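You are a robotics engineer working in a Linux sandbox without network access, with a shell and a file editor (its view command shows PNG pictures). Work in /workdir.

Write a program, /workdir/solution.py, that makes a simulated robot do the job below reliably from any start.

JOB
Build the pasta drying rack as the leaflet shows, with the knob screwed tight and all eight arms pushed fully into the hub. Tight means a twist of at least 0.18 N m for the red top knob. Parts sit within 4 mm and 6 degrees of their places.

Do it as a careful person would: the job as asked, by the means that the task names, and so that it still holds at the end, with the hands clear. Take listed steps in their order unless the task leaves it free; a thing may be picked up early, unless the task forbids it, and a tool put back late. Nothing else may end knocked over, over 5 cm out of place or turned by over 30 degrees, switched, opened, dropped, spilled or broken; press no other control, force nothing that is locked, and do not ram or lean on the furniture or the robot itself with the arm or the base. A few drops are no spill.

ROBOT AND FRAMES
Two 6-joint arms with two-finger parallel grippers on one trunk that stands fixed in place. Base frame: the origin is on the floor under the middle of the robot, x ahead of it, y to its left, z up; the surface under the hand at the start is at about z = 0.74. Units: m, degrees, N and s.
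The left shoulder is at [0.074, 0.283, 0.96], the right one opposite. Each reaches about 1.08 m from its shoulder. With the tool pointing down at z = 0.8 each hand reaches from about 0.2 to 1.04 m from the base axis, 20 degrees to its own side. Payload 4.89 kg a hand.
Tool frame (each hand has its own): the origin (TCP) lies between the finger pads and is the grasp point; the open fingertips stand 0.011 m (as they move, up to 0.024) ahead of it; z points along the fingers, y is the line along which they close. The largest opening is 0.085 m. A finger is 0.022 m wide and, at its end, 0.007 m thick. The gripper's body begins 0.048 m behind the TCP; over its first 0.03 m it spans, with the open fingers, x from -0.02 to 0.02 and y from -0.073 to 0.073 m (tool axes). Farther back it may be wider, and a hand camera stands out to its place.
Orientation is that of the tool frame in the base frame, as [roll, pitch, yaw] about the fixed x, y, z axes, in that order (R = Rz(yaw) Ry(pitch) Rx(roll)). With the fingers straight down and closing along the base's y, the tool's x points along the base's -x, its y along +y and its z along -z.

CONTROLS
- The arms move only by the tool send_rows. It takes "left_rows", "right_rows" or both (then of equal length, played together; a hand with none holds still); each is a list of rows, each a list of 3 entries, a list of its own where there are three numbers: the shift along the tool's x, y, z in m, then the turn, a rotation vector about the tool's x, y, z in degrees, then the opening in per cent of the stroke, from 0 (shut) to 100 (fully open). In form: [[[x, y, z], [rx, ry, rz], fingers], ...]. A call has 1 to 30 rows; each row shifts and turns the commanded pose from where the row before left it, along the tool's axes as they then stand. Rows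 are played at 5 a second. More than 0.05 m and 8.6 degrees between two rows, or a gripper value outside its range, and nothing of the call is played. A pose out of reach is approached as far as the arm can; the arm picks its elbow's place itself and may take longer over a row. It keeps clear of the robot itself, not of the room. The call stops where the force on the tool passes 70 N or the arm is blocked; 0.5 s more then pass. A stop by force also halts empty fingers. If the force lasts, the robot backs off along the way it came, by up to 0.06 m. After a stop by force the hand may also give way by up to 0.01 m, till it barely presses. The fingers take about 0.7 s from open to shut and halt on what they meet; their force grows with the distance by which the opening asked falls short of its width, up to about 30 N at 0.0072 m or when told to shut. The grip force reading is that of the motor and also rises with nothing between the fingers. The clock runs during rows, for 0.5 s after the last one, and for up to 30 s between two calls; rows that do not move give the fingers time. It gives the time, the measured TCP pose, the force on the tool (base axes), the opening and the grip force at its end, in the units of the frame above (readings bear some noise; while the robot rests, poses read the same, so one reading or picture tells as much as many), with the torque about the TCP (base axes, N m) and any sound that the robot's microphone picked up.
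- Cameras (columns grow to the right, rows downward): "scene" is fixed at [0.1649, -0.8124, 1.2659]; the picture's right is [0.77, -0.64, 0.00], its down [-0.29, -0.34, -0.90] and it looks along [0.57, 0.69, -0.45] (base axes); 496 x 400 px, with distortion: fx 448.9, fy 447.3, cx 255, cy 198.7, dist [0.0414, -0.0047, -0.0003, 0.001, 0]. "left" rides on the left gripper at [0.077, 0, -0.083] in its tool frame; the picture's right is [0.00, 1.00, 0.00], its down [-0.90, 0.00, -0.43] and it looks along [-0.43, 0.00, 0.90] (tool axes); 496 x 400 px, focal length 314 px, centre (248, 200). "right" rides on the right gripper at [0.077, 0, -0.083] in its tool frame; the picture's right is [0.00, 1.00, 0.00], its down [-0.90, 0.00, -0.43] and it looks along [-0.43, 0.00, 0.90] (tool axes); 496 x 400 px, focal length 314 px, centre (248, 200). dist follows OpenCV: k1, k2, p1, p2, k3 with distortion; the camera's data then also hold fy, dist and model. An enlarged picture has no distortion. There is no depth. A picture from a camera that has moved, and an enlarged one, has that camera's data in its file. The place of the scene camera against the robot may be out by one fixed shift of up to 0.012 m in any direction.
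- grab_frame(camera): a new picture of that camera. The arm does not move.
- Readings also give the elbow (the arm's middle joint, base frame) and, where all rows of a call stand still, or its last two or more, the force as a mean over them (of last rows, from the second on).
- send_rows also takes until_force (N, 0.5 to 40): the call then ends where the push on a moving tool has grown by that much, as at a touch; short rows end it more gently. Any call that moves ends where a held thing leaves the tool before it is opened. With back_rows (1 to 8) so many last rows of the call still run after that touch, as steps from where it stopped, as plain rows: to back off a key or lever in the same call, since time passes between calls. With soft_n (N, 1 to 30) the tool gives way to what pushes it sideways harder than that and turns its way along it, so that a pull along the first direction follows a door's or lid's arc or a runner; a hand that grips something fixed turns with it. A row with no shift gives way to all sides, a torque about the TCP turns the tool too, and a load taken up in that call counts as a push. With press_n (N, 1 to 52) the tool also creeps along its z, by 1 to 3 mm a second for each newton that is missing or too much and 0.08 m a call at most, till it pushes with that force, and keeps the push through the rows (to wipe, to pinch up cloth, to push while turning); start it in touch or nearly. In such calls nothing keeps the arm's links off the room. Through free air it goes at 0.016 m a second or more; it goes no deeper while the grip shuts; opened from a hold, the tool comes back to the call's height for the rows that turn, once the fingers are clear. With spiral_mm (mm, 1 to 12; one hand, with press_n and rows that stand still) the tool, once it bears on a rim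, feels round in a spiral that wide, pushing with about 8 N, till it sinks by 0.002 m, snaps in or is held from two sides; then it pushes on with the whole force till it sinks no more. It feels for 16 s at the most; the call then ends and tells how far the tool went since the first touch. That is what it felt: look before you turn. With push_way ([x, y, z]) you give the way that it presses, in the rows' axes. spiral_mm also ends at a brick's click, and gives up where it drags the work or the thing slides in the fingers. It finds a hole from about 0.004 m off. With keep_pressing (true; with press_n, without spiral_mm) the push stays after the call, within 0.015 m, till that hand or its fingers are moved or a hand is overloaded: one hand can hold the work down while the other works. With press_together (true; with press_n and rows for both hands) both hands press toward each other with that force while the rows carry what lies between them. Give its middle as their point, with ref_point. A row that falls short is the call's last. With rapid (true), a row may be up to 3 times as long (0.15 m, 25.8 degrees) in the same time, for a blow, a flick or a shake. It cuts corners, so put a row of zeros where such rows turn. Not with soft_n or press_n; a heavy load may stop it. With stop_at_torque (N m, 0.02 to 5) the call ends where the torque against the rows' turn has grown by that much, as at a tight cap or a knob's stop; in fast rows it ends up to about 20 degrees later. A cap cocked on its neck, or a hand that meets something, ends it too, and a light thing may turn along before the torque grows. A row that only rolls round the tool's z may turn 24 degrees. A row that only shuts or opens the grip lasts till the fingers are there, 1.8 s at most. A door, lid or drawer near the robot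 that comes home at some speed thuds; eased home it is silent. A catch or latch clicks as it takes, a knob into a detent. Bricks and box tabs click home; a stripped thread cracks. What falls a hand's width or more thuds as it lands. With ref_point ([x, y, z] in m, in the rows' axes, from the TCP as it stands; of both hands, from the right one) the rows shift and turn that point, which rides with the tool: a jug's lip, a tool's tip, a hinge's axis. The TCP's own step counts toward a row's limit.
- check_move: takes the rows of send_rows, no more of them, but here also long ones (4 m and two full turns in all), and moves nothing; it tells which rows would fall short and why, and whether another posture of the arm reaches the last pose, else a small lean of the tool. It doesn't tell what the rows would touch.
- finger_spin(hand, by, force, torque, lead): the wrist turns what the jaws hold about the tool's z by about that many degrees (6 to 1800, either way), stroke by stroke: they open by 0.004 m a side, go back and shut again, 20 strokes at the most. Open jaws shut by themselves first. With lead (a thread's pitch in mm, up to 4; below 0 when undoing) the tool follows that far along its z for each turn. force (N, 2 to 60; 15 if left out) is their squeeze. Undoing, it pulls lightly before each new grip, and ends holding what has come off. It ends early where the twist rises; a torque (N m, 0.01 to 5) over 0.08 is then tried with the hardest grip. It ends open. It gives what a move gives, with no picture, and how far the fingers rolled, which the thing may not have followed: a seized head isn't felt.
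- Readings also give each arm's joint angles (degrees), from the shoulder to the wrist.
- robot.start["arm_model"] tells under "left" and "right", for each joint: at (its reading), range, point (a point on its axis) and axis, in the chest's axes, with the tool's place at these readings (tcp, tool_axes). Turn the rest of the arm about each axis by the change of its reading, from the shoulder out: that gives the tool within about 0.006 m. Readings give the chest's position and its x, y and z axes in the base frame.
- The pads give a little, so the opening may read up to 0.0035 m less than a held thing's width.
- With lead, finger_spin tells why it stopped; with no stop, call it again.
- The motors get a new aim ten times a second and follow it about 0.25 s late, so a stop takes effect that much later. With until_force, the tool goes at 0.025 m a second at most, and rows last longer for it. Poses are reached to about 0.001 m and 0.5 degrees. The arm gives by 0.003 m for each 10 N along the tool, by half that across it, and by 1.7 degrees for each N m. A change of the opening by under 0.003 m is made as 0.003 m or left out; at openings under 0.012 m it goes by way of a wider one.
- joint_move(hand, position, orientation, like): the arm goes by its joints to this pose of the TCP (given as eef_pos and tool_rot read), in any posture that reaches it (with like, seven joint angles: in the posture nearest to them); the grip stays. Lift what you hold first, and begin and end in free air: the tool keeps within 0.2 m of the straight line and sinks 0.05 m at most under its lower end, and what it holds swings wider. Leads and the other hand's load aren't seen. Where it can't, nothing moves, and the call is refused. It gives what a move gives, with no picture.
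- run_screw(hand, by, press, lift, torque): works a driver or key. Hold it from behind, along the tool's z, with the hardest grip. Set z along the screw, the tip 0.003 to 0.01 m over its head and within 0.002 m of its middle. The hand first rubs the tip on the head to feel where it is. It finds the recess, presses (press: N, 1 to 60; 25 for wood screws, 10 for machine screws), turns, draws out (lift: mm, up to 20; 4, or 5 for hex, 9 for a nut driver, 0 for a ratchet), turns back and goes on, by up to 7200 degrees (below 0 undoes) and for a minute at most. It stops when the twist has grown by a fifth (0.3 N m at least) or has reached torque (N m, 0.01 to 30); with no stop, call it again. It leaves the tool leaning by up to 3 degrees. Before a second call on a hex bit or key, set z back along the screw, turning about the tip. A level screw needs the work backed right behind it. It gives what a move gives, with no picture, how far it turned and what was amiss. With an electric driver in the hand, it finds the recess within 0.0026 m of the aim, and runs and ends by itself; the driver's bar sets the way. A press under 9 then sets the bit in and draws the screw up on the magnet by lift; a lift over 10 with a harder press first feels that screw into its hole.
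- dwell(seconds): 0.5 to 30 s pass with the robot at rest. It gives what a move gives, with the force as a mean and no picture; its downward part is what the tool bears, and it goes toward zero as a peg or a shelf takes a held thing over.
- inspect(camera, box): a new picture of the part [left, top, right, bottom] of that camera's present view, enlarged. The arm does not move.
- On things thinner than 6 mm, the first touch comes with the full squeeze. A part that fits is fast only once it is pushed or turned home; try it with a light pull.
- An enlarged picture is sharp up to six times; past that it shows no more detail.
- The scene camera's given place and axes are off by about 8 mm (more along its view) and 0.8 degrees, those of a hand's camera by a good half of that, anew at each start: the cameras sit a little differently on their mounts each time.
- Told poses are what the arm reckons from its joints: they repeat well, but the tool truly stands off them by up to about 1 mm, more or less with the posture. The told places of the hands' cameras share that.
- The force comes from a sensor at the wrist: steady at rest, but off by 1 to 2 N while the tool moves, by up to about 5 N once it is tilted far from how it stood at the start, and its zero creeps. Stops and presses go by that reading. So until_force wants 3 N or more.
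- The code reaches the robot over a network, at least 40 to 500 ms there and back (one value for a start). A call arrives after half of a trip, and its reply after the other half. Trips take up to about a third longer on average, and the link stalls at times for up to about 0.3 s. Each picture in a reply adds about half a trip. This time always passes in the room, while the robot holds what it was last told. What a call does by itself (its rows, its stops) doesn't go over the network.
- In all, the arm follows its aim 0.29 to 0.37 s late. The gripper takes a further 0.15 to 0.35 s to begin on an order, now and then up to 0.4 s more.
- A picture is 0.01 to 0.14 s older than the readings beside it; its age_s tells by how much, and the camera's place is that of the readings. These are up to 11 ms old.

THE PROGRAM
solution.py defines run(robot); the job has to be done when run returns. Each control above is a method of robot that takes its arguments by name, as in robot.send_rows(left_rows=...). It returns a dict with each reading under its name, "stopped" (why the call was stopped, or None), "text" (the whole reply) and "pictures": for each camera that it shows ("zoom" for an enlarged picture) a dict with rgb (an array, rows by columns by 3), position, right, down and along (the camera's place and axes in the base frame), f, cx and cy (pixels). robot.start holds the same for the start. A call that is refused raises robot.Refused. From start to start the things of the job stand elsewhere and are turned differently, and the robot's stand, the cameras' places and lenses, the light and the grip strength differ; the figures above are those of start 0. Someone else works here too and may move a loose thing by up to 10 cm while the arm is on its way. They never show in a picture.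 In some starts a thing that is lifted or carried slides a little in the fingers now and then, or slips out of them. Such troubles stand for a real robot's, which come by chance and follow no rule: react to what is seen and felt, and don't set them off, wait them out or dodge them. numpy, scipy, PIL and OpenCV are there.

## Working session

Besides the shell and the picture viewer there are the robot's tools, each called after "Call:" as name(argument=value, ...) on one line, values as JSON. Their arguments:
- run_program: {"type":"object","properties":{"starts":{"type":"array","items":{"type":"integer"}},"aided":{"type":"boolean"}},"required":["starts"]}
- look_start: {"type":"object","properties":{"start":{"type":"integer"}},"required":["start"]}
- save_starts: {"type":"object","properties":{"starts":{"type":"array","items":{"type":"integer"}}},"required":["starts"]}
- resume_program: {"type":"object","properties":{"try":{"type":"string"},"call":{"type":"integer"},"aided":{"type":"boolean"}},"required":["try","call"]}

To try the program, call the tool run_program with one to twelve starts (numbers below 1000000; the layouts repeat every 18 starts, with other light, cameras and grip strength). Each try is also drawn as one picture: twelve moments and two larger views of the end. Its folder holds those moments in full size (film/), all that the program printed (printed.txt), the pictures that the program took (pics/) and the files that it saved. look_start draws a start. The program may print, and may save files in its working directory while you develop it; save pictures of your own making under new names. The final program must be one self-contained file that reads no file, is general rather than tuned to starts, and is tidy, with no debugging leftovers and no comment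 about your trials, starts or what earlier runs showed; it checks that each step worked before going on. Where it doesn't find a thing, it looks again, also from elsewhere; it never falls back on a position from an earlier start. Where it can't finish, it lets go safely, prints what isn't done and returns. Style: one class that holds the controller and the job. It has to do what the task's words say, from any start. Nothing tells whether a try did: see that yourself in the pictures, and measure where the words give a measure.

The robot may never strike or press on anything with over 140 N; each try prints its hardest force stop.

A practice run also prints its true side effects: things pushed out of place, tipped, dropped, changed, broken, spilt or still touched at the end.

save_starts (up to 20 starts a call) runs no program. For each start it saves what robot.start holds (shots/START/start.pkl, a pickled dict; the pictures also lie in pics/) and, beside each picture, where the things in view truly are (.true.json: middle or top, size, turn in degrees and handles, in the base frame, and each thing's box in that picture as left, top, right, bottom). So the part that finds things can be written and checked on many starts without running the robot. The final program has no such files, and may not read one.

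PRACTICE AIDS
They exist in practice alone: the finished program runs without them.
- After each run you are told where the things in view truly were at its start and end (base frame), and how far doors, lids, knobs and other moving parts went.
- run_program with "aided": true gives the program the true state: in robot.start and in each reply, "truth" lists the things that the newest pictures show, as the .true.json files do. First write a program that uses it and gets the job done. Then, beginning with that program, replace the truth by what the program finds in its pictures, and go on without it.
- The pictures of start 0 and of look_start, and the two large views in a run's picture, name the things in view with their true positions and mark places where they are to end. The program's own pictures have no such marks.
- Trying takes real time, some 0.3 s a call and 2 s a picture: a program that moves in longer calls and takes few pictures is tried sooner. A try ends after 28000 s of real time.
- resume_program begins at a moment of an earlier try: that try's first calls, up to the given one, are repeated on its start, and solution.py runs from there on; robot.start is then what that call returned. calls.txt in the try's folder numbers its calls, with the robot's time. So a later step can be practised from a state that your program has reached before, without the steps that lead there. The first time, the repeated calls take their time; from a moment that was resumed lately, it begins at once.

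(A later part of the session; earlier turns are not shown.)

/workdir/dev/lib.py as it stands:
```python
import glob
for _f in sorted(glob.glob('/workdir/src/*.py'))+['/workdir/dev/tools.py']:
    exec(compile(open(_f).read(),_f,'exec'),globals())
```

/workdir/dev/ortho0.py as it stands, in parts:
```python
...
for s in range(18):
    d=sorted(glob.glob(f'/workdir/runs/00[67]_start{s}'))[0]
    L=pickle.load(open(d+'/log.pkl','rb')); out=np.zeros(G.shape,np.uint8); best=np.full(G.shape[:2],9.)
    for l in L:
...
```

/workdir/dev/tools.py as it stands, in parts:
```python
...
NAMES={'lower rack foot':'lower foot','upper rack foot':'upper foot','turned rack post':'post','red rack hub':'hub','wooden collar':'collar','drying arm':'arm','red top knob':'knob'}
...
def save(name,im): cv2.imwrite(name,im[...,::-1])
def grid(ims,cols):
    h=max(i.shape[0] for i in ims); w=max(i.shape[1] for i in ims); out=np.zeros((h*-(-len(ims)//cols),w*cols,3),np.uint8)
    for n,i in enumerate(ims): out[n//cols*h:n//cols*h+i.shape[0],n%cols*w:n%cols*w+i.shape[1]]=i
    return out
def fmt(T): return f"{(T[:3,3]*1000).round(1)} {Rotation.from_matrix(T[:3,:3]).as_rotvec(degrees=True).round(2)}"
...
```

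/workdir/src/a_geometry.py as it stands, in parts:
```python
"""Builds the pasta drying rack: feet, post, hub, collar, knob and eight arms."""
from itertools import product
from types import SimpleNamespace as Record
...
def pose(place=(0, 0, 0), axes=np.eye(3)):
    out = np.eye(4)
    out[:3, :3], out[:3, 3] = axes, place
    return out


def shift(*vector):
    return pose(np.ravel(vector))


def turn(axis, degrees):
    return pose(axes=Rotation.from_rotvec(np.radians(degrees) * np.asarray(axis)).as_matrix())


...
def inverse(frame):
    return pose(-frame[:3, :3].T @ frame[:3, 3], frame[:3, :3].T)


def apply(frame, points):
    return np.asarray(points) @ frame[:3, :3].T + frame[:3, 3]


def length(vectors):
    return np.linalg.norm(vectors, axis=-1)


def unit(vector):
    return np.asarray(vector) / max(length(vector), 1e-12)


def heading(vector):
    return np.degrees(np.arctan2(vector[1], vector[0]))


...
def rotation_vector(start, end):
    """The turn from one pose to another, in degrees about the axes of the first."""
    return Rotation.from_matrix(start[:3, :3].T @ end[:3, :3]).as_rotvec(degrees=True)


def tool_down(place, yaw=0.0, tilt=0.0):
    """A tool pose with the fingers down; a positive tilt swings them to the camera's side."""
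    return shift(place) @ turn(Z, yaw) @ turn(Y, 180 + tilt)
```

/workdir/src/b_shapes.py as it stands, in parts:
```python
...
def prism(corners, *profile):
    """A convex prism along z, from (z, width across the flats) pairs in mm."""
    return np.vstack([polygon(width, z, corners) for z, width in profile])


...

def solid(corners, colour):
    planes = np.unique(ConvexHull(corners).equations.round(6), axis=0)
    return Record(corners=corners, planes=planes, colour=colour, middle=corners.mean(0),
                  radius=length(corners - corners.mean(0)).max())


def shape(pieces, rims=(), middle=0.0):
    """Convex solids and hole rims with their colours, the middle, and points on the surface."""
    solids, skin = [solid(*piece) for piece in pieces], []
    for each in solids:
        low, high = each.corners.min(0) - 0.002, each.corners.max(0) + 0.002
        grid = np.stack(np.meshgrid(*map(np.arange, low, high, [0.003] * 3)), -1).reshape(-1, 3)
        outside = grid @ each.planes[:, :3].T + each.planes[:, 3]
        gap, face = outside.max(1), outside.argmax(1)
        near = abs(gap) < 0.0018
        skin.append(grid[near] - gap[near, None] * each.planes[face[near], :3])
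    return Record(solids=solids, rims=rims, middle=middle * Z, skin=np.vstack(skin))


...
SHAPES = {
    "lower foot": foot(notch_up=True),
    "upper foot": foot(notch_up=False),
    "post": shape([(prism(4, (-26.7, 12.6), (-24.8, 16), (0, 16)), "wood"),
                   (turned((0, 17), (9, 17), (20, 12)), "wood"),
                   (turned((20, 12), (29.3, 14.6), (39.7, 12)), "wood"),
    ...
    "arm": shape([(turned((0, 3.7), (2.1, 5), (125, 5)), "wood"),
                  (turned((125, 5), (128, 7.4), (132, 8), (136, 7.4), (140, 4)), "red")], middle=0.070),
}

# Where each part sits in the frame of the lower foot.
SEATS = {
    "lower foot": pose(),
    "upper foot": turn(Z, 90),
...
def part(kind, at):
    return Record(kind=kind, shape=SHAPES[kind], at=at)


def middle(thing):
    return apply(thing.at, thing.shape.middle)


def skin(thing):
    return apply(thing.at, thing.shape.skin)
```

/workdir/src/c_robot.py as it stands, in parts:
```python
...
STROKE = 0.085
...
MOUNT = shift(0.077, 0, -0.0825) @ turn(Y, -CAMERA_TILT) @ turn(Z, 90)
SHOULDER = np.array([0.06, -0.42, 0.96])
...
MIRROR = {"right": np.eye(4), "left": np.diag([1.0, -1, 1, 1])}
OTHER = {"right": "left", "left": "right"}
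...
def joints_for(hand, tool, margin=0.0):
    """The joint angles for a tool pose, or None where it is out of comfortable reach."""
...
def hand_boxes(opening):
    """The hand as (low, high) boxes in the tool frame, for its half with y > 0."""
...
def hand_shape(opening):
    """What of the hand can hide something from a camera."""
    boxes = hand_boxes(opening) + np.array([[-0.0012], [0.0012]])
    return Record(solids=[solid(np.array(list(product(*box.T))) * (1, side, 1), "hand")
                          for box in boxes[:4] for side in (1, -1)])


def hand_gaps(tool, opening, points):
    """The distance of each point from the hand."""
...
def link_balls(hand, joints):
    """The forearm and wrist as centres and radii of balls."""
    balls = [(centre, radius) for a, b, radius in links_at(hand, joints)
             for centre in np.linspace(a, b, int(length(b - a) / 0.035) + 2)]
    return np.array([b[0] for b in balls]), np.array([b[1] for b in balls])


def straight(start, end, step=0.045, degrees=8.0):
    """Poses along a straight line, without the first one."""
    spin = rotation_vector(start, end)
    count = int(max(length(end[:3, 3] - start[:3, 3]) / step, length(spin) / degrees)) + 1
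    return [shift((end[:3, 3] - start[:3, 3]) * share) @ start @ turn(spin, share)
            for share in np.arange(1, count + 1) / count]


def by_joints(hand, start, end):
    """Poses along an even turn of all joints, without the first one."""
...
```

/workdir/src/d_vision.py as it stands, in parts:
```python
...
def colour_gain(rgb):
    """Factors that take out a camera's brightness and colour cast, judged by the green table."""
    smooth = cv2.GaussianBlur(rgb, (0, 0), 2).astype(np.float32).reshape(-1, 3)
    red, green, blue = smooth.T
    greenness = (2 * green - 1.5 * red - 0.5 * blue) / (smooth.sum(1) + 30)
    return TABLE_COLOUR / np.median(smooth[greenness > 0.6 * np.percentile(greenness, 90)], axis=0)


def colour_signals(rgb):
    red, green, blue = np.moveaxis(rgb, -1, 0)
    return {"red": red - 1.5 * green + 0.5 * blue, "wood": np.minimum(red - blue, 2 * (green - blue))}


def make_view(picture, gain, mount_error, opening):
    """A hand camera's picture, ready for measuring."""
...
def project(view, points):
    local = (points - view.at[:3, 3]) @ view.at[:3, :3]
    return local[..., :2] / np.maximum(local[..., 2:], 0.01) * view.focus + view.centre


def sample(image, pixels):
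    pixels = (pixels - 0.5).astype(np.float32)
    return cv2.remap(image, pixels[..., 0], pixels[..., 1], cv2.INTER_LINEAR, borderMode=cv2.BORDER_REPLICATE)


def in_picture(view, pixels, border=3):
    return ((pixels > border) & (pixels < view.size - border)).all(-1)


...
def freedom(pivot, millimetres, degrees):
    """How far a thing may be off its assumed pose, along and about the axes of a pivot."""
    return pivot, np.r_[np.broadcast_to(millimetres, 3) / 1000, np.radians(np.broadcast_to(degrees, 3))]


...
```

View /workdir/m.png

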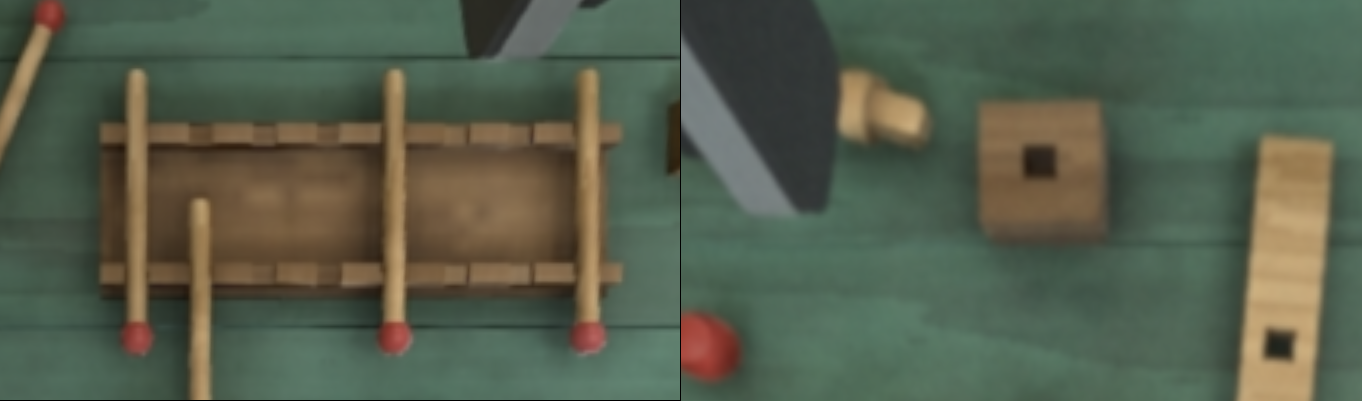

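```bash
cd /workdir && python3 - <<'E'
s=open('src/b_shapes.py').read()
s=s.replace('''def solid(corners''','''def cuboid(low, high):
    return np.array(list(product(*zip(low, high)))) / 1000


def solid(corners''')
s=s.replace('''(140, 4)), "red")], middle=0.070),
''','''(140, 4)), "red")], middle=0.070),
    "tray": shape([(cuboid((-129, -40, 0), (129, 40, 4)), "wood"),
                   (cuboid((-129, -40, 4), (129, -30, 21)), "wood"),
                   (cuboid((-129, 30, 4), (129, 40, 21)), "wood")], middle=0.010),
    "block": shape([(prism(4, (0, 60), (30, 60)), "wood")], middle=0.015),
''')
open('src/b_shapes.py','w').write(s)
s=open('src/c_robot.py').read()
s=s.replace('''    boxes = hand_boxes(opening) + np.array([[-0.0012], [0.0012]])
    return Record(solids=[solid(np.array(list(product(*box.T))) * (1, side, 1), "hand")
                          for box in boxes[:4] for side in (1, -1)])''','''    return Record(solids=[solid(cuboid(low - 1, high + 1) * (1, side, 1), "hand")
                          for low, high in 1000 * hand_boxes(opening)[:3] for side in (1, -1)])''')
open('src/c_robot.py','w').write(s)
s=open('src/a_geometry.py').read()
s=s.replace('from itertools','from functools import cache\nfrom itertools')
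open('src/a_geometry.py','w').write(s)
E
cat > src/e_search.py <<'E'
# ---------------------------------------------------------------- finding things on the table

CELL = 0.003
GRID = np.stack(np.meshgrid(np.arange(0.25, 1.3, CELL), np.arange(-0.95, 0.85, CELL), indexing="ij"), -1)
LEAFLET_WIDTH, LEAFLET_DEPTH, LEAFLET_HEIGHT = 0.42, 0.193, 0.265
UPRIGHT, LYING = pose(), turn(Y, 90)

# The ways that each kind can rest, with the headings to try; larger kinds come first.
RESTS = {
    "tray": [(UPRIGHT, range(0, 180, 5))],
    "post": [(LYING, range(0, 360, 5))],
    "lower foot": [(UPRIGHT, range(0, 180, 5))],
    "upper foot": [(UPRIGHT, range(0, 180, 5))],
    "hub": [(UPRIGHT, range(0, 45, 15))],
    "block": [(UPRIGHT, range(0, 90, 15))],
    "knob": [(UPRIGHT, [0])],
    "arm": [(turn(Y, 88.7), range(0, 360, 5))],
    "collar": [(UPRIGHT, [0])],
}


def resting(kind, rest):
    """The pose of a part that rests on the plane z = 0, with its middle over the origin."""
    centred = rest @ shift(-SHAPES[kind].middle)
    return shift(-apply(centred, SHAPES[kind].skin)[:, 2].min() * Z) @ centred


@cache
def stencils(kind, way, yaw):
    """For each colour of a resting part, a filter that is positive on it and negative around it."""
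    at = turn(Z, yaw) @ resting(kind, RESTS[kind][way][0])
    half = int(length(apply(at, SHAPES[kind].skin)[:, :2]).max() / CELL) + 5
    areas = {}
    for each in SHAPES[kind].solids:
        area = areas.setdefault(each.colour, np.zeros((8 * half + 4,) * 2, np.uint8))
        corners = (apply(at, each.corners)[:, 1::-1] / CELL + half) * 4 + 2
        cv2.fillConvexPoly(area, cv2.convexHull(corners.astype(np.int32)), 1)
    areas = {colour: area.reshape(2 * half + 1, 4, -1, 4).mean((1, 3)) for colour, area in areas.items()}
    beside = ndimage.distance_transform_edt(sum(areas.values()) < 0.3) > 1
    rings = {colour: beside & (ndimage.distance_transform_edt(area < 0.3) < 3.5) for colour, area in areas.items()}
    return {colour: (area / area.sum() - 0.8 * rings[colour] / rings[colour].sum()).astype(np.float32)
            for colour, area in areas.items() if colour != "steel"}


def from_above(view, height):
    """The picture laid onto the grid at a height; black where the camera does not see that place."""
    rgb = view.rgb.copy()
    for each in view.cover[0].shape.solids:
        cv2.fillConvexPoly(rgb, cv2.convexHull(project(view, apply(view.tool, each.corners)).astype(np.int32)), 0)
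    pixels = project(view, np.dstack([GRID, np.full(GRID.shape[:2], height)]))
    return sample(rgb, pixels) * in_picture(view, pixels, 1)[..., None]


def largest_patch(mask):
    labels, count = ndimage.label(mask)
    return labels == 1 + np.bincount(labels.ravel(), minlength=2)[1:].argmax()


def find_table(views, height):
    """The table top: its height, and for each grid cell how far that lies inside its edge."""
    green = np.zeros(GRID.shape[:2], bool)
    for view in views:
        r, g, b = np.moveaxis(from_above(view, height), -1, 0)
        green |= (g > 1.17 * r) & (g > 1.06 * b) & (g > 45)
    patch = largest_patch(ndimage.binary_closing(ndimage.binary_opening(green, iterations=3), iterations=3))
    top = np.zeros(patch.shape, np.uint8)
    cv2.fillConvexPoly(top, cv2.convexHull(np.argwhere(patch)[:, ::-1].astype(np.int32)), 1)
    inside = (ndimage.distance_transform_edt(top) - ndimage.distance_transform_edt(1 - top)) * CELL
    return Record(height=height, inside=inside)


def cells(points):
    index = np.rint((np.asarray(points)[..., :2] - GRID[0, 0]) / CELL).astype(int)
    return tuple(np.moveaxis(np.clip(index, 0, np.array(GRID.shape[:2]) - 1), -1, 0))


def find_leaflet(views, table):
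    """The leaflet, which stands like a tent, from its lower front edge; None where there is none."""
    white = np.zeros(GRID.shape[:2], bool)
    for view in views:
        rgb = from_above(view, table.height)
        white |= (rgb.min(2) > 125) & (rgb.min(2) > 0.8 * rgb.max(2)) & (rgb[..., 2] > 1.07 * rgb[..., 0] - 25)
    white = ndimage.binary_opening(white & (table.inside > 0.02), iterations=2)
    patch = largest_patch(ndimage.binary_closing(white, iterations=4))
    columns = np.flatnonzero(patch.any(0))
    if len(columns) * CELL < LEAFLET_WIDTH / 2:
        return None
    front = GRID[patch.argmax(0)[columns], columns]
    yaws = np.arange(-40, 40, 0.5)
    depths = front @ np.array([np.cos(np.radians(yaws)), np.sin(np.radians(yaws))])
    on_edge = abs(depths - np.percentile(depths, 10, axis=0)) < 0.006
    best = on_edge.sum(0).argmax()
    ends = front[on_edge[:, best]][[0, -1]]
    tent = np.array([(x, y, z) for x, z in ((0, 0), (LEAFLET_DEPTH / 2, LEAFLET_HEIGHT), (LEAFLET_DEPTH, 0))
                     for y in (-LEAFLET_WIDTH / 2, LEAFLET_WIDTH / 2)])
    return Record(kind="leaflet", shape=shape([(tent, "paper")], spacing=0.008),
                  at=shift(*ends.mean(0), table.height) @ turn(Z, yaws[best]))


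def candidates(kind, maps, table):
    """Resting poses at which the colour maps look like this kind, the best first."""
    found = []
    for (corner, colours), (way, (rest, yaws)) in product(maps, enumerate(RESTS[kind])):
        scores = np.array([np.min([cv2.filter2D(colours[colour], -1, stencil, borderType=cv2.BORDER_CONSTANT)
                                   for colour, stencil in stencils(kind, way, yaw).items()], axis=0) for yaw in yaws])
        best = scores.max(0)
        for row, column in np.argwhere((best > 0.2) & (best == ndimage.maximum_filter(best, 7))):
            at = shift(*GRID[corner[0] + row, corner[1] + column], table.height)
            found.append((best[row, column],
                          at @ turn(Z, yaws[scores[:, row, column].argmax()]) @ resting(kind, rest)))
    return sorted(found, key=lambda each: -each[0])


def lying_freedom(thing, millimetres=6, degrees=5):
    """The freedom of a loose thing, which may also lean on another one if it is long."""
    axis = thing.at[:3, 2] if thing.kind in ("arm", "post") else thing.at[:3, 0]
    rise, roll, lean = {"arm": (8, 0.01, 6), "post": (5, 20, 3)}.get(thing.kind, (1.5, 0.5, 0.5))
    return freedom(shift(middle(thing)) @ turn(Z, heading(axis)),
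                   (millimetres, millimetres, rise), (roll, lean, degrees))


def overlap(thing, others):
    """The share of a thing that lies on or under others, seen from above."""
    points = [skin(other)[::2, :2] for other in others
              if not (other.kind == "tray" and thing.kind == "arm") and other.kind != "leaflet"]
    if not points:
        return 0.0
    return (cKDTree(np.vstack(points)).query(skin(thing)[::5, :2])[0] < 0.003).mean()


def search(views, table, wanted, known=()):
    """Looks for so many things of each kind, apart from the known ones."""
    free = table.inside > -0.03
    for thing in known:
        if thing.kind == "leaflet":
            local = apply(inverse(thing.at), np.dstack([GRID, np.zeros(free.shape)]))
            free &= (local[..., 0] < 0.005) | (abs(local[..., 1]) > LEAFLET_WIDTH / 2 + local[..., 0] / 4)
    maps = []
    for view in views:
        rgb = from_above(view, table.height + 0.012) * free[..., None]
        for window in ndimage.find_objects(rgb.any(2).astype(int)):
            signals = colour_signals(rgb[window])
            maps.append(((window[0].start, window[1].start),
                         {"wood": np.clip(signals["wood"] / 70, 0, 1), "red": np.clip(signals["red"] / 45, 0, 1)}))
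    found = []
    for kind in (kind for kind in RESTS if wanted.get(kind)):
        tried = []
        for score, at in candidates(kind, maps, table)[:12 + 6 * wanted[kind]]:
            thing = part(kind, at)
            sure = [other for other in tried if other.match > 0.8]
            if overlap(thing, [*known, *found]) < 0.5 and overlap(thing, sure) < 0.6:
                fit([(thing, lying_freedom(thing))], views, (0.008, 0.005, 0.003, 0.0015), [*known, *found])
                thing.score = score
                tried.append(thing)
        chosen = []
        for thing in sorted(tried, key=lambda each: -each.match - each.score / 2):
            if len(chosen) < wanted[kind] and thing.match > 0.55 and overlap(thing, [*known, *found, *chosen]) < 0.5:
                chosen.append(thing)
        found += chosen
    return found


E
sed -i 's/^def shape(pieces, rims=(), middle=0.0):/def shape(pieces, rims=(), middle=0.0, spacing=0.003):/; s/\[0.003\] \* 3/[spacing] * 3/; s/near = abs(gap) < 0.0018/near = abs(gap) < 0.6 * spacing/' src/b_shapes.py
cat > dev/t_search.py <<'E'
import sys,time,glob; sys.path.insert(0,'/workdir/dev')
from lib import *
ims=[]
for s in map(int,sys.argv[1:]):
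    d=sorted(glob.glob(f'/workdir/runs/00[67]_start{s}'))[0]
    L=pickle.load(open(d+'/log.pkl','rb')); t=time.time()
    G={'left':colour_gain(L[1][2]['rgb']),'right':colour_gain(L[2][2]['rgb'])}
    V=[make_view(l[2],G[l[1]],pose(),0.085) for l in L]
    table=find_table(V,0.74); leaf=find_leaflet(V,table)
    T={}
    for l in L:
        for q in l[4]: T[q['name'],tuple(q['centre'])]=q
    F=[]
    for VV in (V[:2],V[2:]):
        pass
    F=search(V,table,dict.fromkeys(RESTS,1)|{'arm':8},[leaf])
    out=[]
    for q in T.values():
        k=NAMES.get(q['name'])
        if not k:
            c=apply(leaf.at,[0.0965,0,0]); out.append(f"leaf {((c-q['centre'])[:2]*1000).round()} {heading(leaf.at[:3,0]):.0f}/{q['yaw']}"); continue
        c=[(length(middle(f)[:2]-q['centre'][:2]),f) for f in F if f.kind.split()[-1]==k.split()[-1]]
        e,f=min(c,key=lambda a:a[0]) if c else (9,None)
        if e>0.016: out.append(f'MISS {k} {q["centre"]}')
        elif f.kind!=k: out.append('swap')
    print(s,f'{time.time()-t:.1f}s',len(F),out,' '.join(f'{f.kind[0]}{f.match:.2f}/{f.score:.1f}' for f in F if f.match<0.75 or f.score<0.3))
    im=np.zeros(GRID.shape[:2]+(3,),np.float32); best=np.full(GRID.shape[:2],9.)
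    for v in V:
        o=from_above(v,0.75); c=abs(GRID[...,1]-v.at[1,3])+9*(~o.any(2)); m=c<best; im[m]=o[m]; best[m]=c[m]
    im=im.clip(0,255).astype(np.uint8); im[abs(table.inside)<0.004]=(255,0,255)
    for f in F+[leaf]:
        for so in f.shape.solids:
            h=cv2.convexHull(np.array(cells(apply(f.at,so.corners)))[::-1].T.astype(np.int32).copy()); cv2.polylines(im,[h],True,(0,255,255) if f.kind!='upper foot' else (0,0,255),1)
    im=im[::-1,::-1][50:].copy(); cv2.putText(im,str(s),(5,25),0,0.9,(255,255,0),2); ims.append(im)
save('m.png',grid(ims,3))
E
python3 dev/t_search.py $(seq 0 17)
```

```text
0 7.7s 10 ['MISS lower foot [0.763, -0.024, 0.754]', 'swap', 'MISS hub [0.579, -0.216, 0.754]', 'MISS collar [0.687, -0.308, 0.746]', 'MISS arm [0.725, 0.138, 0.761]', 'MISS knob [0.752, -0.212, 0.755]'] p0.66/0.8 l0.60/0.9 k0.62/0.5 a0.65/0.8
1 7.2s 14 ['MISS lower foot [0.617, -0.078, 0.754]', 'MISS upper foot [0.541, -0.429, 0.754]', 'MISS post [0.873, -0.436, 0.757]', 'MISS arm [0.675, 0.17, 0.761]'] t0.64/0.6 h0.71/0.9 k0.56/0.9 a0.68/0.8 a0.65/0.8 a0.66/0.8 a0.61/0.8 c0.63/0.9
2 7.0s 14 ['MISS upper foot [0.535, -0.504, 0.754]', 'leaf [ 4. -9.] 2/-89.0'] h0.69/1.0 k0.74/0.9 a0.58/0.7 c0.66/0.9
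3 7.3s 11 ['MISS lower foot [0.619, 0.044, 0.754]', 'swap', 'MISS arm [0.725, 0.462, 0.761]', 'MISS arm [0.725, 0.334, 0.761]', 'MISS arm [0.725, 0.27, 0.761]'] l0.70/0.9 a0.74/0.7 a0.65/0.8 a0.65/0.7 a0.60/0.7 c0.62/0.9
4 7.4s 13 ['MISS lower foot [0.804, -0.04, 0.754]', 'swap', 'MISS post [0.932, -0.026, 0.757]'] l0.60/0.8 b0.70/0.6 k0.71/0.9 a0.68/0.8 a0.65/0.8 a0.63/0.7 a0.65/0.7 a0.65/0.6
5 7.4s 13 ['MISS lower foot [0.75, -0.147, 0.754]', 'MISS collar [0.854, -0.123, 0.746]', 'MISS knob [0.887, -0.296, 0.755]'] h0.65/0.9 b0.71/0.6 k0.69/0.6 a0.62/0.7 a0.59/0.5 a0.55/0.5
6 6.9s 14 ['MISS knob [0.531, -0.401, 0.755]', 'leaf [11. -1.] -4/-94.0'] u0.71/0.9 h0.69/0.9 b0.65/0.6
7 7.1s 11 ['MISS lower foot [0.872, 0.036, 0.754]', 'swap', 'MISS post [0.777, -0.051, 0.766]', 'MISS collar [0.658, -0.04, 0.746]'] l0.59/0.9 a0.64/0.7 a0.60/0.6 a0.55/0.6
8 7.5s 13 ['MISS lower foot [0.709, -0.014, 0.754]', 'swap', 'MISS hub [0.567, -0.22, 0.754]'] p0.60/0.8 l0.73/0.8 k0.57/0.9 a0.65/0.7 c0.61/0.9
9 6.7s 15 ['swap', 'swap'] t0.60/0.5 l0.70/0.9 u0.59/0.7 h0.57/0.9 k0.69/0.9 a0.62/0.8 c0.73/0.8
10 7.2s 14 ['MISS lower foot [0.77, 0.05, 0.754]'] u0.56/0.8 h0.70/0.9 b0.57/0.6 a0.71/0.7 a0.69/0.7 c0.61/0.9
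11 7.2s 14 ['MISS upper foot [0.819, -0.311, 0.754]', 'MISS collar [0.817, -0.135, 0.746]'] t0.66/0.5 l0.62/0.9 h0.70/1.0 k0.70/0.9 a0.65/0.6 a0.59/0.5 a0.58/0.5 a0.60/0.5
12 6.9s 15 [] l0.56/0.9 h0.74/0.8 k0.58/1.0 a0.63/0.8 a0.66/0.6
13 7.3s 12 ['MISS lower foot [0.758, 0.107, 0.754]', 'swap', 'MISS post [0.674, -0.1, 0.757]', 'MISS arm [0.725, 0.43, 0.761]', 'MISS arm [0.725, 0.302, 0.761]', 'MISS arm [0.725, 0.27, 0.761]'] t0.59/0.5 h0.63/1.0 b0.64/0.6 k0.72/1.0 a0.58/0.8
14 7.5s 12 ['MISS lower foot [0.748, -0.009, 0.754]', 'swap', 'MISS collar [0.597, -0.179, 0.746]', 'MISS arm [0.725, 0.298, 0.761]', 'MISS arm [0.725, 0.266, 0.761]'] t0.64/0.5 l0.62/0.9 h0.55/0.9 a0.64/0.7 a0.61/0.7 a0.60/0.5 a0.58/0.4
15 7.6s 14 ['MISS lower foot [0.67, -0.05, 0.754]', 'swap', 'MISS arm [0.625, 0.362, 0.761]', 'leaf [ -3. -36.] 2/-88.0'] l0.55/0.9 h0.57/1.0 b0.72/0.7 k0.57/0.9 a0.68/0.8 c0.59/0.9
16 7.9s 14 ['MISS lower foot [0.778, -0.026, 0.754]', 'MISS arm [0.687, -0.056, 0.746]'] t0.56/0.6 u0.69/0.9 h0.61/0.9 b0.74/0.6 k0.69/0.9 a0.72/0.7 c0.61/0.9
17 7.0s 14 ['MISS collar [0.484, -0.102, 0.746]', 'leaf [7. 4.] -2/-91.0'] h0.67/0.9 b0.55/0.6 k0.60/0.9
```

View /workdir/m.png

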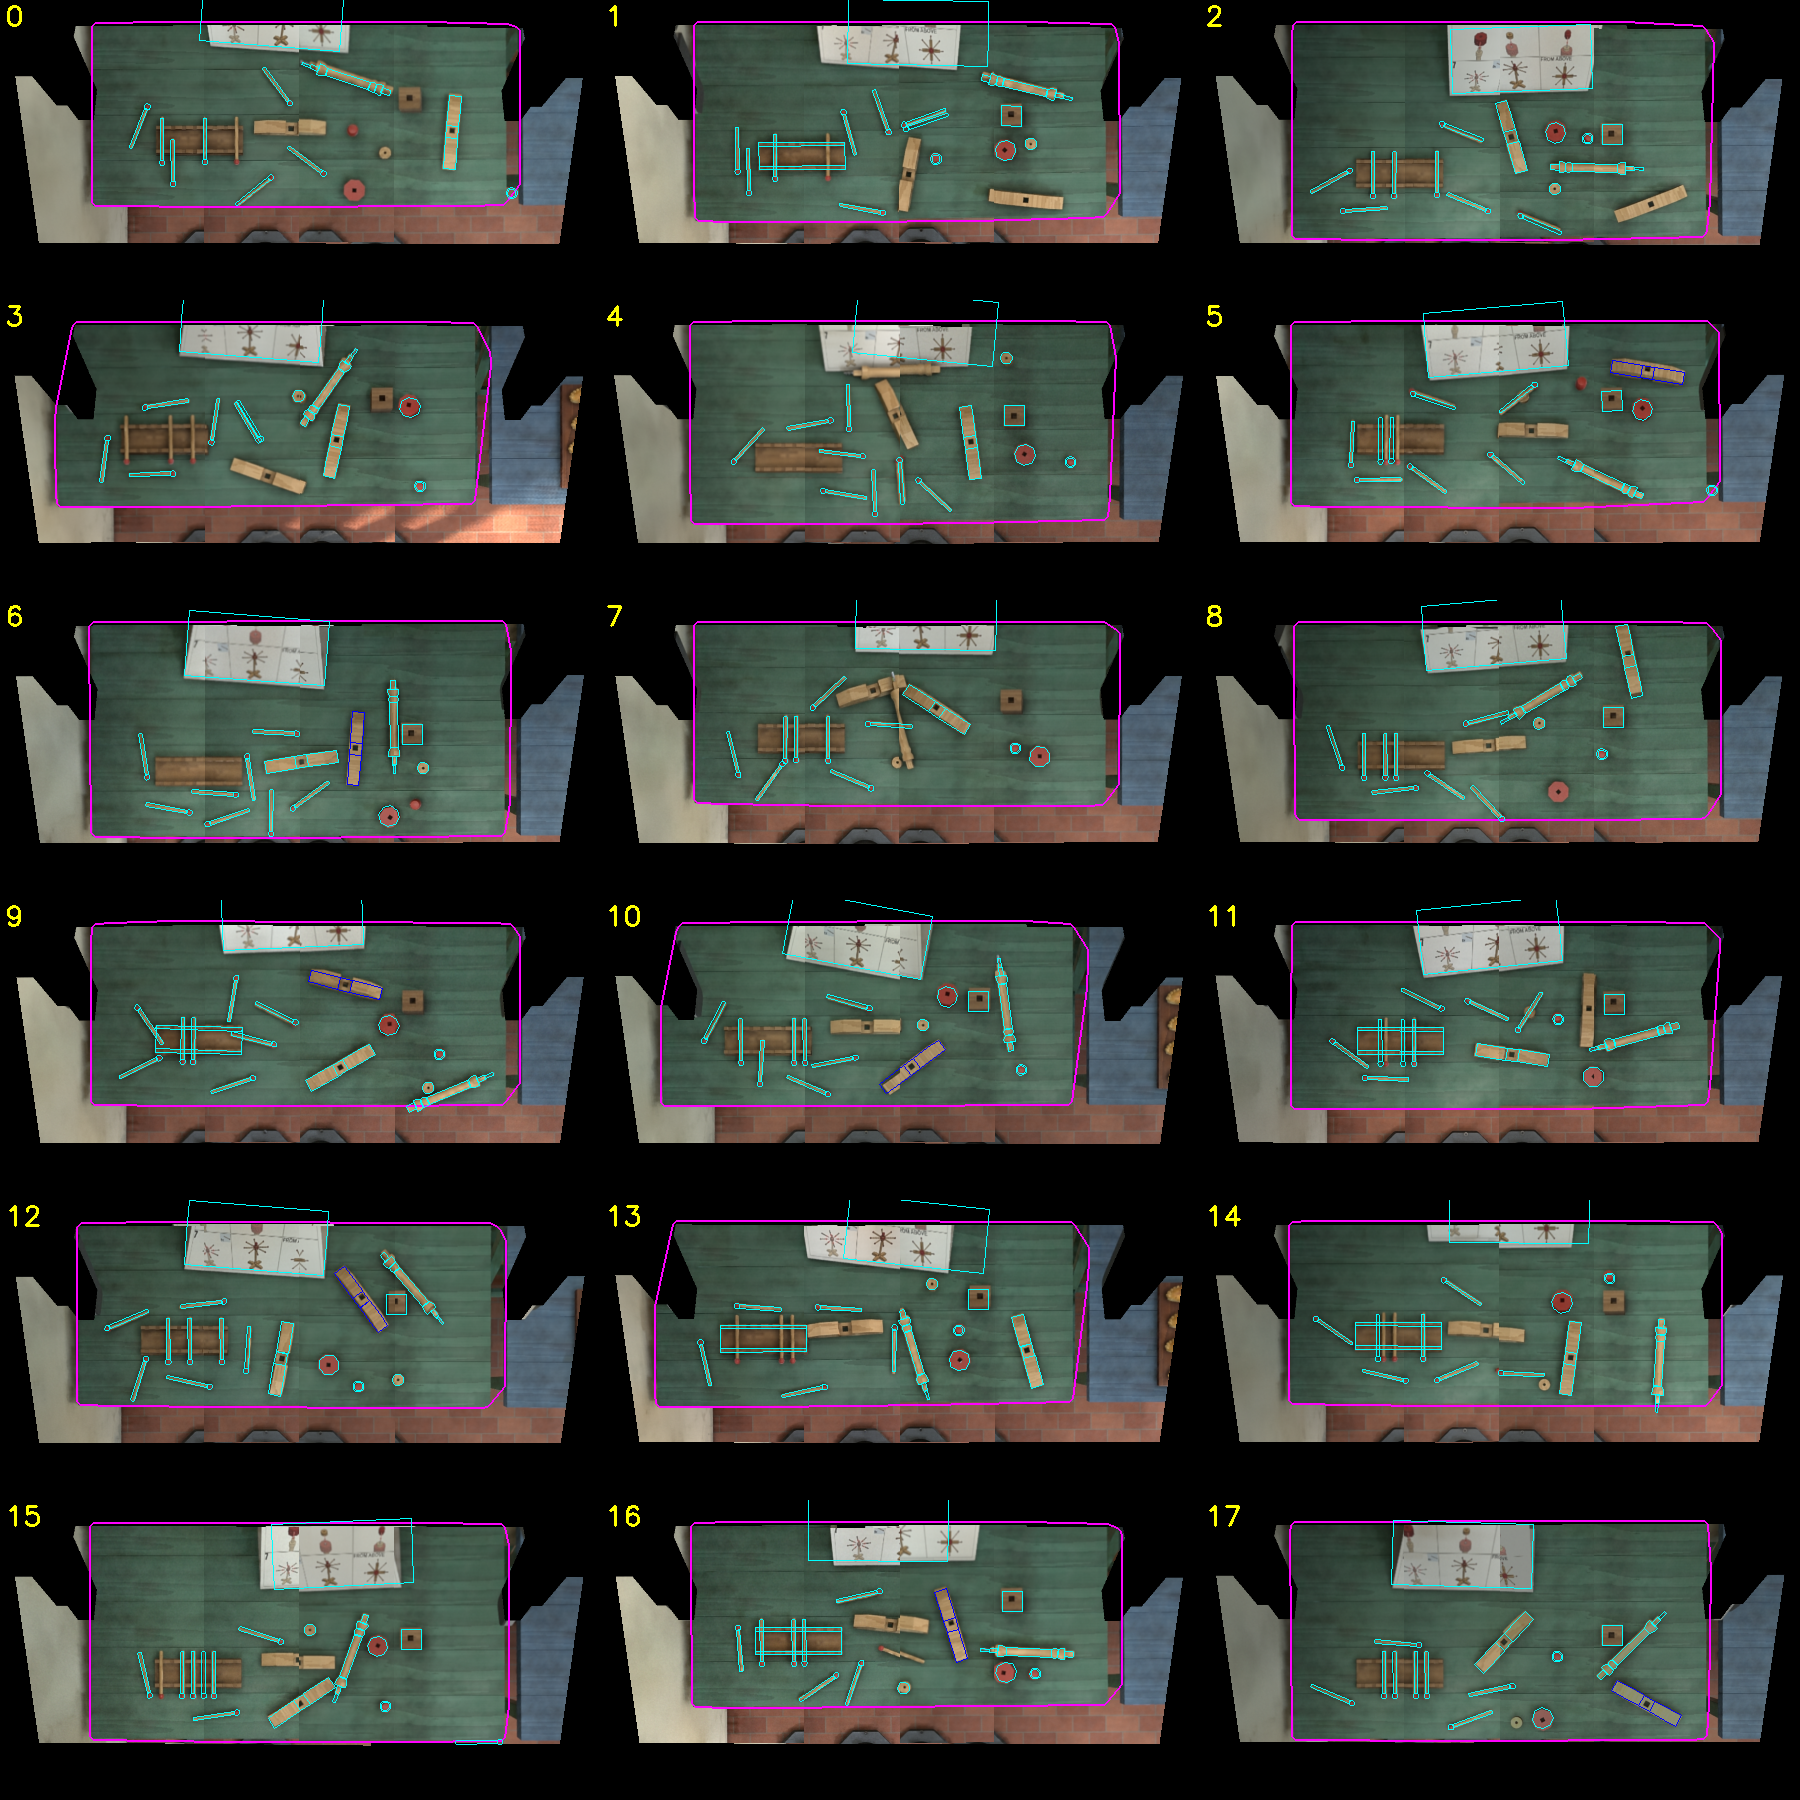

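```bash
cd /workdir && python3 - <<'E'
s=open('src/e_search.py').read()
s=s.replace("(g > 1.17 * r) & (g > 1.06 * b) & (g > 45)","(g > 1.17 * r) & (g > 1.1 * b) & (g > 45)")
s=s.replace("patch = largest_patch(ndimage.binary_closing(ndimage.binary_opening(green, iterations=3), iterations=3))",
"patch = largest_patch(ndimage.binary_opening(ndimage.binary_closing(green), np.ones((15, 15))))")
s=s.replace('''        rgb = from_above(view, table.height)
        white |= (rgb.min(2) > 125) & (rgb.min(2) > 0.8 * rgb.max(2)) & (rgb[..., 2] > 1.07 * rgb[..., 0] - 25)''',
'''        r, g, b = np.moveaxis(from_above(view, table.height), -1, 0)
        white |= (r > 110) & (b > 0.85 * r) & (g < 1.13 * r)''')
s=s.replace('''    on_edge = abs(depths - np.percentile(depths, 10, axis=0)) < 0.006
    best = on_edge.sum(0).argmax()
    ends = front[on_edge[:, best]][[0, -1]]
''','''    edge = np.percentile(depths, 10, axis=0)
    best = (abs(depths - edge) < 0.006).sum(0).argmax()
    ends = front[depths[:, best] < edge[best] + 0.04][[0, -1]]
    sideways = apply(turn(Z, -yaws[best]), [*ends.mean(0), 0])[1]
''')
s=s.replace("at=shift(*ends.mean(0), table.height) @ turn(Z, yaws[best]))","at=turn(Z, yaws[best]) @ shift(edge[best], sideways, table.height))")
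s=s.replace('''def lying_freedom(thing, millimetres=6, degrees=5):''','''def lying_freedom(thing, millimetres=6, degrees=5, least_rise=0):''')
s=s.replace("(millimetres, millimetres, rise), (roll","(millimetres, millimetres, max(rise, least_rise)), (roll")
s=s.replace("def search(views, table, wanted, known=()):","def search(views, table, wanted, known=(), least_rise=0):")
s=s.replace("fit([(thing, lying_freedom(thing))], views, (0.008, 0.005, 0.003, 0.0015), [*known, *found])",
"""fit([(thing, lying_freedom(thing, least_rise=least_rise))], views,
                    (0.008, 0.005, 0.003, 0.0015), [*known, *found])""")
open('src/e_search.py','w').write(s)
s=open('dev/t_search.py').read()
s=s.replace('''    table=find_table(V,0.74); leaf=find_leaflet(V,table)
''','''    table=find_table(V,0.74); leaf=find_leaflet(V,table); info=''
    for VV,v in ((V[:2],V[1]),(V[2:],V[2])):
        M=[m for m in search([v],table,{'post':1,'lower foot':2,'hub':1,'arm':8},[leaf],15) if m.match>0.7]
        for m in M: m.at=shift((0.74-skin(m)[:,2].min())*Z)@m.at
        C=fit([(m,lying_freedom(m,10)) for m in M],VV,(0.012,0.008,0.005,0.003,0.0015),camera_freedom=[0.008]*3+[0.01]*3)
        info+=f' {len(M)}'
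    table=find_table(V,0.74); leaf=find_leaflet(V,table)
''').replace("len(F),out","info,len(F),out")
open('dev/t_search.py','w').write(s)
E
python3 dev/t_search.py $(seq 0 17)
```

```text
0 11.0s  10 6 14 ['MISS lower foot [0.763, -0.024, 0.754]', 'swap'] l0.69/0.9 b0.59/0.6 a0.63/0.8 a0.59/0.6
1 10.3s  9 8 15 ['MISS lower foot [0.617, -0.078, 0.754]', 'swap'] t0.58/0.6 b0.66/0.7 k0.68/1.0 a0.69/0.8 a0.68/0.8 a0.65/0.8 a0.65/0.6
2 9.8s  10 8 14 ['leaf [  1. -11.] 2/-89.0'] h0.71/1.0 a0.70/0.7 a0.68/0.7 a0.66/0.7 c0.64/0.9
3 10.3s  6 6 13 ['MISS lower foot [0.619, 0.044, 0.754]', 'swap', 'MISS collar [0.855, -0.049, 0.746]'] t0.65/0.5 l0.62/0.9 a0.65/0.7
4 10.9s  9 11 13 ['MISS lower foot [0.804, -0.04, 0.754]', 'swap', 'MISS post [0.932, -0.026, 0.757]'] l0.59/0.8 b0.71/0.6 a0.67/0.8 a0.68/0.8 a0.65/0.8 a0.64/0.7 a0.63/0.6
5 10.5s  8 6 15 ['MISS arm [0.725, 0.298, 0.761]', 'MISS arm [0.725, 0.266, 0.761]'] t0.57/0.6 l0.58/0.8 k0.69/0.9 a0.60/0.7 a0.61/0.6 a0.61/0.5
6 9.8s  9 9 15 ['leaf [8. 1.] -4/-94.0'] b0.72/0.6
7 10.7s  10 6 11 ['MISS lower foot [0.872, 0.036, 0.754]', 'swap', 'MISS post [0.777, -0.051, 0.766]', 'MISS collar [0.658, -0.04, 0.746]', 'MISS arm [0.774, -0.016, 0.746]'] l0.61/0.9 a0.68/0.7 a0.62/0.6Traceback (most recent call last):
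  File "/workdir/dev/t_search.py", line 11, in <module>
    M=[m for m in search([v],table,{'post':1,'lower foot':2,'hub':1,'arm':8},[leaf],15) if m.match>0.7]
                  ~~~~~~^^^^^^^^^^^^^^^^^^^^^^^^^^^^^^^^^^^^^^^^^^^^^^^^^^^^^^^^^^^^^^^
  File "/workdir/src/e_search.py", line 136, in search
    if thing.kind == "leaflet":
       ^^^^^^^^^^
AttributeError: 'NoneType' object has no attribute 'kind'
```

```bash
cd /workdir && cat >> src/c_robot.py <<'E'
def arm_points(hand, tool, opening):
    """Points on the surface of a hand and its arm."""
    boxes = [np.stack(np.meshgrid(*[np.linspace(a, b, int((b - a) / 0.008) + 2) for a, b in box.T]), -1).reshape(-1, 3)
             for box in hand_boxes(opening)]
    points = [apply(tool, np.vstack(boxes) * (1, side, 1)) for side in (1, -1)]
    joints = joints_for(hand, tool, -15)
    if joints is not None:
        ways = np.array([unit(way) for way in product((-1, 0, 1), repeat=3)])
        points += [centre + radius * ways for centre, radius in zip(*link_balls(hand, joints))]
    return np.vstack(points)


def looking_at(target, distance, yaw=0.0, tilt=0.0):
    """The tool pose whose camera has the target a little above the middle of its picture."""
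    camera = tool_down((0, 0, 0), yaw, tilt) @ MOUNT
    return tool_down(target - apply(camera, distance * unit([0, -0.15, 1])), yaw, tilt)


E
cat > src/f_controller.py <<'E'
# ---------------------------------------------------------------- the controller and the job

TABLE_HEIGHT = 0.74
SIDE = {"left": 1, "right": -1}
PARKED = {"left": tool_down((0.42, 0.36, 1.10)), "right": tool_down((0.42, -0.46, 1.10))}
SURVEY = {"left": (0.38, 0.09), "right": (-0.48, -0.19)}
KIT = {"lower foot": 1, "upper foot": 1, "post": 1, "hub": 1, "collar": 1, "knob": 1, "arm": 8}


class Setback(Exception):
    """A step did not go as planned."""


class RackBuilder:
    def __init__(self, robot):
        self.robot, self.reply = robot, robot.start
        self.aim = {hand: self.tool(hand) for hand in SIDE}
        self.asked = dict.fromkeys(SIDE, STROKE)
        self.held = dict.fromkeys(SIDE)
        self.gain = {hand: colour_gain(robot.start["pictures"][hand]["rgb"]) for hand in SIDE}
        self.mount_error = dict.fromkeys(SIDE, pose())
        self.table = Record(height=TABLE_HEIGHT, inside=None)
        self.wall = np.zeros((0, 3))
        self.fixtures, self.loose, self.rack = [], [], None

    # ------------------------------------------------------------ moving

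    def tool(self, hand):
        axes = Rotation.from_euler("xyz", self.reply[hand + "_tool_rot"], degrees=True).as_matrix()
        return pose(self.reply[hand + "_eef_pos"], axes)

    def opening(self, hand):
        return self.reply[hand + "_opening"]

    def send(self, hand, poses, **options):
        """Plays the poses as rows; says whether the robot stopped on the way."""
        for first in range(0, len(poses), 30):
            rows, last = [], self.aim[hand]
            for each in poses[first:first + 30]:
                rows.append([apply(inverse(last), each[:3, 3]).tolist(), rotation_vector(last, each).tolist(),
                             100 * self.asked[hand] / STROKE])
                last = each
            self.reply = self.robot.send_rows(**{hand + "_rows": rows}, **options)
            tool = self.tool(hand)
            short = length(tool[:3, 3] - last[:3, 3]) > 0.004 or length(rotation_vector(tool, last)) > 3
            self.aim[hand] = tool if self.reply["stopped"] or short or "press_n" in options else last
            if self.reply["stopped"]:
                return True
        return False

    def move(self, hand, goal, step=0.045, **options):
        return self.send(hand, straight(self.aim[hand], goal, step), **options)

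    def grip(self, hand, opening):
        self.asked[hand] = min(opening, STROKE)
        self.send(hand, [self.aim[hand]])

    def things(self):
        return [*self.fixtures, *self.loose, *([self.rack] if self.rack else [])]

    def surroundings(self, hand, ignore=(), with_other_arm=True):
        """What a hand has to keep clear of, as points."""
        points = [skin(thing) for thing in self.things() if not any(thing is each for each in ignore)]
        points.append(self.wall)
        if with_other_arm:
            other = OTHER[hand]
            points.append(arm_points(other, self.aim[other], self.opening(other)))
            if self.held[other]:
                points.append(apply(self.aim[other], skin(self.held[other])))
        return cKDTree(np.vstack(points))

    def clearance(self, hand, tool, opening, around, load=None):
        """The least gap between the arm, with its load, and the surroundings; below zero where it can't be."""
        joints = joints_for(hand, tool, -2)
        if joints is None:
            return -1.0
        centres, radii = link_balls(hand, joints)
        gaps = [(around.query(centres, distance_upper_bound=0.12)[0] - radii).min(),
                (centres[:, 2] - radii).min() - self.table.height]
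        near = around.data[length(around.data - apply(tool, (0.01, 0, -0.065))) < 0.16]
        if len(near):
            gaps.append(hand_gaps(tool, opening, near).min())
        if load:
            points = apply(tool, skin(load)[::11])
            gaps += [around.query(points, distance_upper_bound=0.06)[0].min() - 0.003,
                     points[:, 2].min() - self.table.height]
        return min(gaps)

    def route(self, hand, goal):
        """A free way to the goal: directly, or else higher up and nearer to the robot."""
        start, around = self.aim[hand], self.surroundings(hand)
        opening, load = max(self.asked[hand], self.opening(hand)), self.held[hand]

        def gap(tool):
            return self.clearance(hand, tool, opening, around, load)

        def detour(tool, height, inward):
            back = unit((apply(MIRROR[hand], SHOULDER) - tool[:3, 3]) * (1, 1, 0))
            return shift(max(self.table.height + height - tool[2, 3], 0) * Z + inward * back) @ tool

        needed = min(0.02, 0.8 * gap(start), 0.8 * gap(goal))
        if gap(goal) <= 0:
            return None
        for (early, late), height in product(((0, 0), (0.12, 0), (0, 0.12), (0.15, 0.15), (0.3, 0.3)),
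                                             (0, 0.14, 0.22, 0.3, 0.38, 0.46, 0.56)):
            up, over = detour(start, height, early), detour(goal, height, late)
            ends = joints_for(hand, up, -2), joints_for(hand, over)
            if ends[0] is None or ends[1] is None:
                continue
            poses = straight(start, up) if not np.allclose(start, up) else []
            poses += by_joints(hand, *ends) + (straight(over, goal) if not np.allclose(over, goal) else [])
            if all(gap(each) >= needed for each in poses):
                return poses
        return None

    def travel(self, hand, goal):
        poses = self.route(hand, goal)
        if poses is None:
            raise Setback(f"the {hand} hand has no free way")
        if self.send(hand, poses):
            raise Setback(f"the {hand} hand was stopped on its way")

    def park(self, hand):
        if not np.allclose(self.aim[hand], PARKED[hand], atol=0.01):
            self.travel(hand, PARKED[hand])

    # ------------------------------------------------------------ looking

    def look(self, hand, points=None):
        """A view from the hand's camera, enlarged on the given points."""
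        if points is None:
            picture = self.robot.grab_frame(camera=hand)["pictures"][hand]
        else:
            whole = self.robot.start["pictures"][hand]
            size = np.array(whole["rgb"].shape[1::-1])
            camera = Record(at=self.aim[hand] @ MOUNT @ self.mount_error[hand], focus=whole["f"],
                            centre=np.array([whole["cx"], whole["cy"]]))
            pixels = np.clip(project(camera, points), 0, size)
            half = size / 2 * np.clip(((np.ptp(pixels, axis=0) + 40) / size).max(), 0.3, 1)
            centre = np.clip((pixels.min(0) + pixels.max(0)) / 2, half, size - half)
            box = np.r_[centre - half, centre + half].round().astype(int).tolist()
            picture = self.robot.inspect(camera=hand, box=box)["pictures"]["zoom"]
        view = make_view(picture, self.gain[hand], self.mount_error[hand], self.opening(hand))
        other = OTHER[hand]
        view.cover.append(Record(shape=hand_shape(self.opening(other)), at=self.aim[other]))
        return view

    def overview(self, hand):
        """Views of the hand's half of the table from above."""
        self.park(OTHER[hand])
        views = []
        for y in SURVEY[hand]:
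            self.travel(hand, tool_down((0.67, y, self.table.height + 0.4), tilt=15))
            views.append(self.look(hand))
        return views

    def calibrate(self, hand, views):
        """Finds how the hand's camera sits on its mount, by looking at the parts from several sides."""
        table = find_table(views, self.table.height)
        leaflet = find_leaflet(views, table)
        self.fixtures = [leaflet] if leaflet else self.fixtures
        marks = []
        for view in views:
            wanted = {"post": 1, "lower foot": 2, "hub": 1, "knob": 1, "arm": 8}
            marks += [mark for mark in search([view], table, wanted, [*self.fixtures, *marks], least_rise=15)
                      if mark.match > 0.8 and mark.seen > 20]
        if len(marks) < 2:
            raise Setback(f"the {hand} camera sees too few parts")
        for mark in marks:
            mark.at = shift((self.table.height - skin(mark)[:, 2].min()) * Z) @ mark.at
        places = np.array([middle(mark) for mark in marks])
        crowding = np.exp(-(length(places[:, None] - places) / 0.15) ** 2).sum(1)
        target = places[(crowding - 12 * length(places[:, :2] - (0.66, 0.2 * SIDE[hand]))).argmax()]
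        for distance, yaw, tilt in ((0.26, 0, 45), (0.3, 0, -10), (0.26, 100, 20), (0.26, -100, 20)):
            poses = self.route(hand, looking_at(target, distance, yaw, tilt))
            if poses and not self.send(hand, poses):
                views.append(self.look(hand))
        for reaches in ((0.016, 0.012, 0.008, 0.005, 0.003), (0.003, 0.0015, 0.0008, 0.0005)):
            error = fit([(mark, lying_freedom(mark, 10, least_rise=2)) for mark in marks], views, reaches,
                        camera_freedom=[0.008] * 3 + [0.015] * 3)
            self.mount_error[hand] = self.mount_error[hand] @ error
            marks = [mark for mark in marks if mark.match > 0.6]
            if len(marks) < 2:
                raise Setback(f"the {hand} camera's views do not agree")
        return marks

E
cat > dev/harness.py <<'E'
class Tap:
    """Counts calls and keeps pictures (development only)."""
    def __init__(s,robot,n=0,verbose=False): s._r=robot; s.start=robot.start; s.Refused=robot.Refused; s.n=n; s.pics=[]; s.verbose=verbose; s.truth=robot.start.get('truth')
    def __getattr__(s,name):
        f=getattr(s._r,name)
        def call(**k):
            r=f(**k); s.n+=1
            if r.get('truth'): s.truth=r['truth']
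            if name in('grab_frame','inspect'):
                s.pics.append((s.n,k['camera'],r['pictures']['zoom' if name=='inspect' else k['camera']]))
            elif s.verbose and (r.get('stopped') or set(k)-{'left_rows','right_rows'}):
                print(f'[{s.n}]',name,{a:b for a,b in k.items() if not a.endswith('_rows')},brief(r))
            return r
        return call
def brief(r):
    t=[l for l in r['text'].split('\n') if l.strip() and not l.startswith(('left_','right_','chest','time_s'))]
    return f"t={r.get('time_s')} "+' | '.join(t)[:400]
E
cat > dev/mk.sh <<'E'
#!/bin/bash
# usage: dev/mk.sh [experiment.py]
cd /workdir
if [ -n "$1" ]; then cat src/*.py > solution.py; echo >> solution.py; cat dev/tools.py dev/harness.py "$@" >> solution.py; else cat src/*.py > solution.py; fi
python3 -m py_compile solution.py && wc -l solution.py
E
chmod +x dev/mk.sh
cat > dev/x1.py <<'E'
def run(robot):
    import os
    print('can read', os.path.exists('/workdir/dev/C0.npy'), os.getcwd())
    tap=Tap(robot); b=RackBuilder(tap)
    try:
        for hand in ('left','right'):
            views=b.overview(hand)
            marks=b.calibrate(hand,views)
            print(hand,len(views),fmt(b.mount_error[hand]),[(m.kind[0],round(float(m.match),2)) for m in marks],b.reply['time_s'])
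    finally:
        pickle.dump((tap.pics,b.gain,b.mount_error),open('log.pkl','wb'))
E
dev/mk.sh dev/x1.py
```

```text
922 solution.py
```

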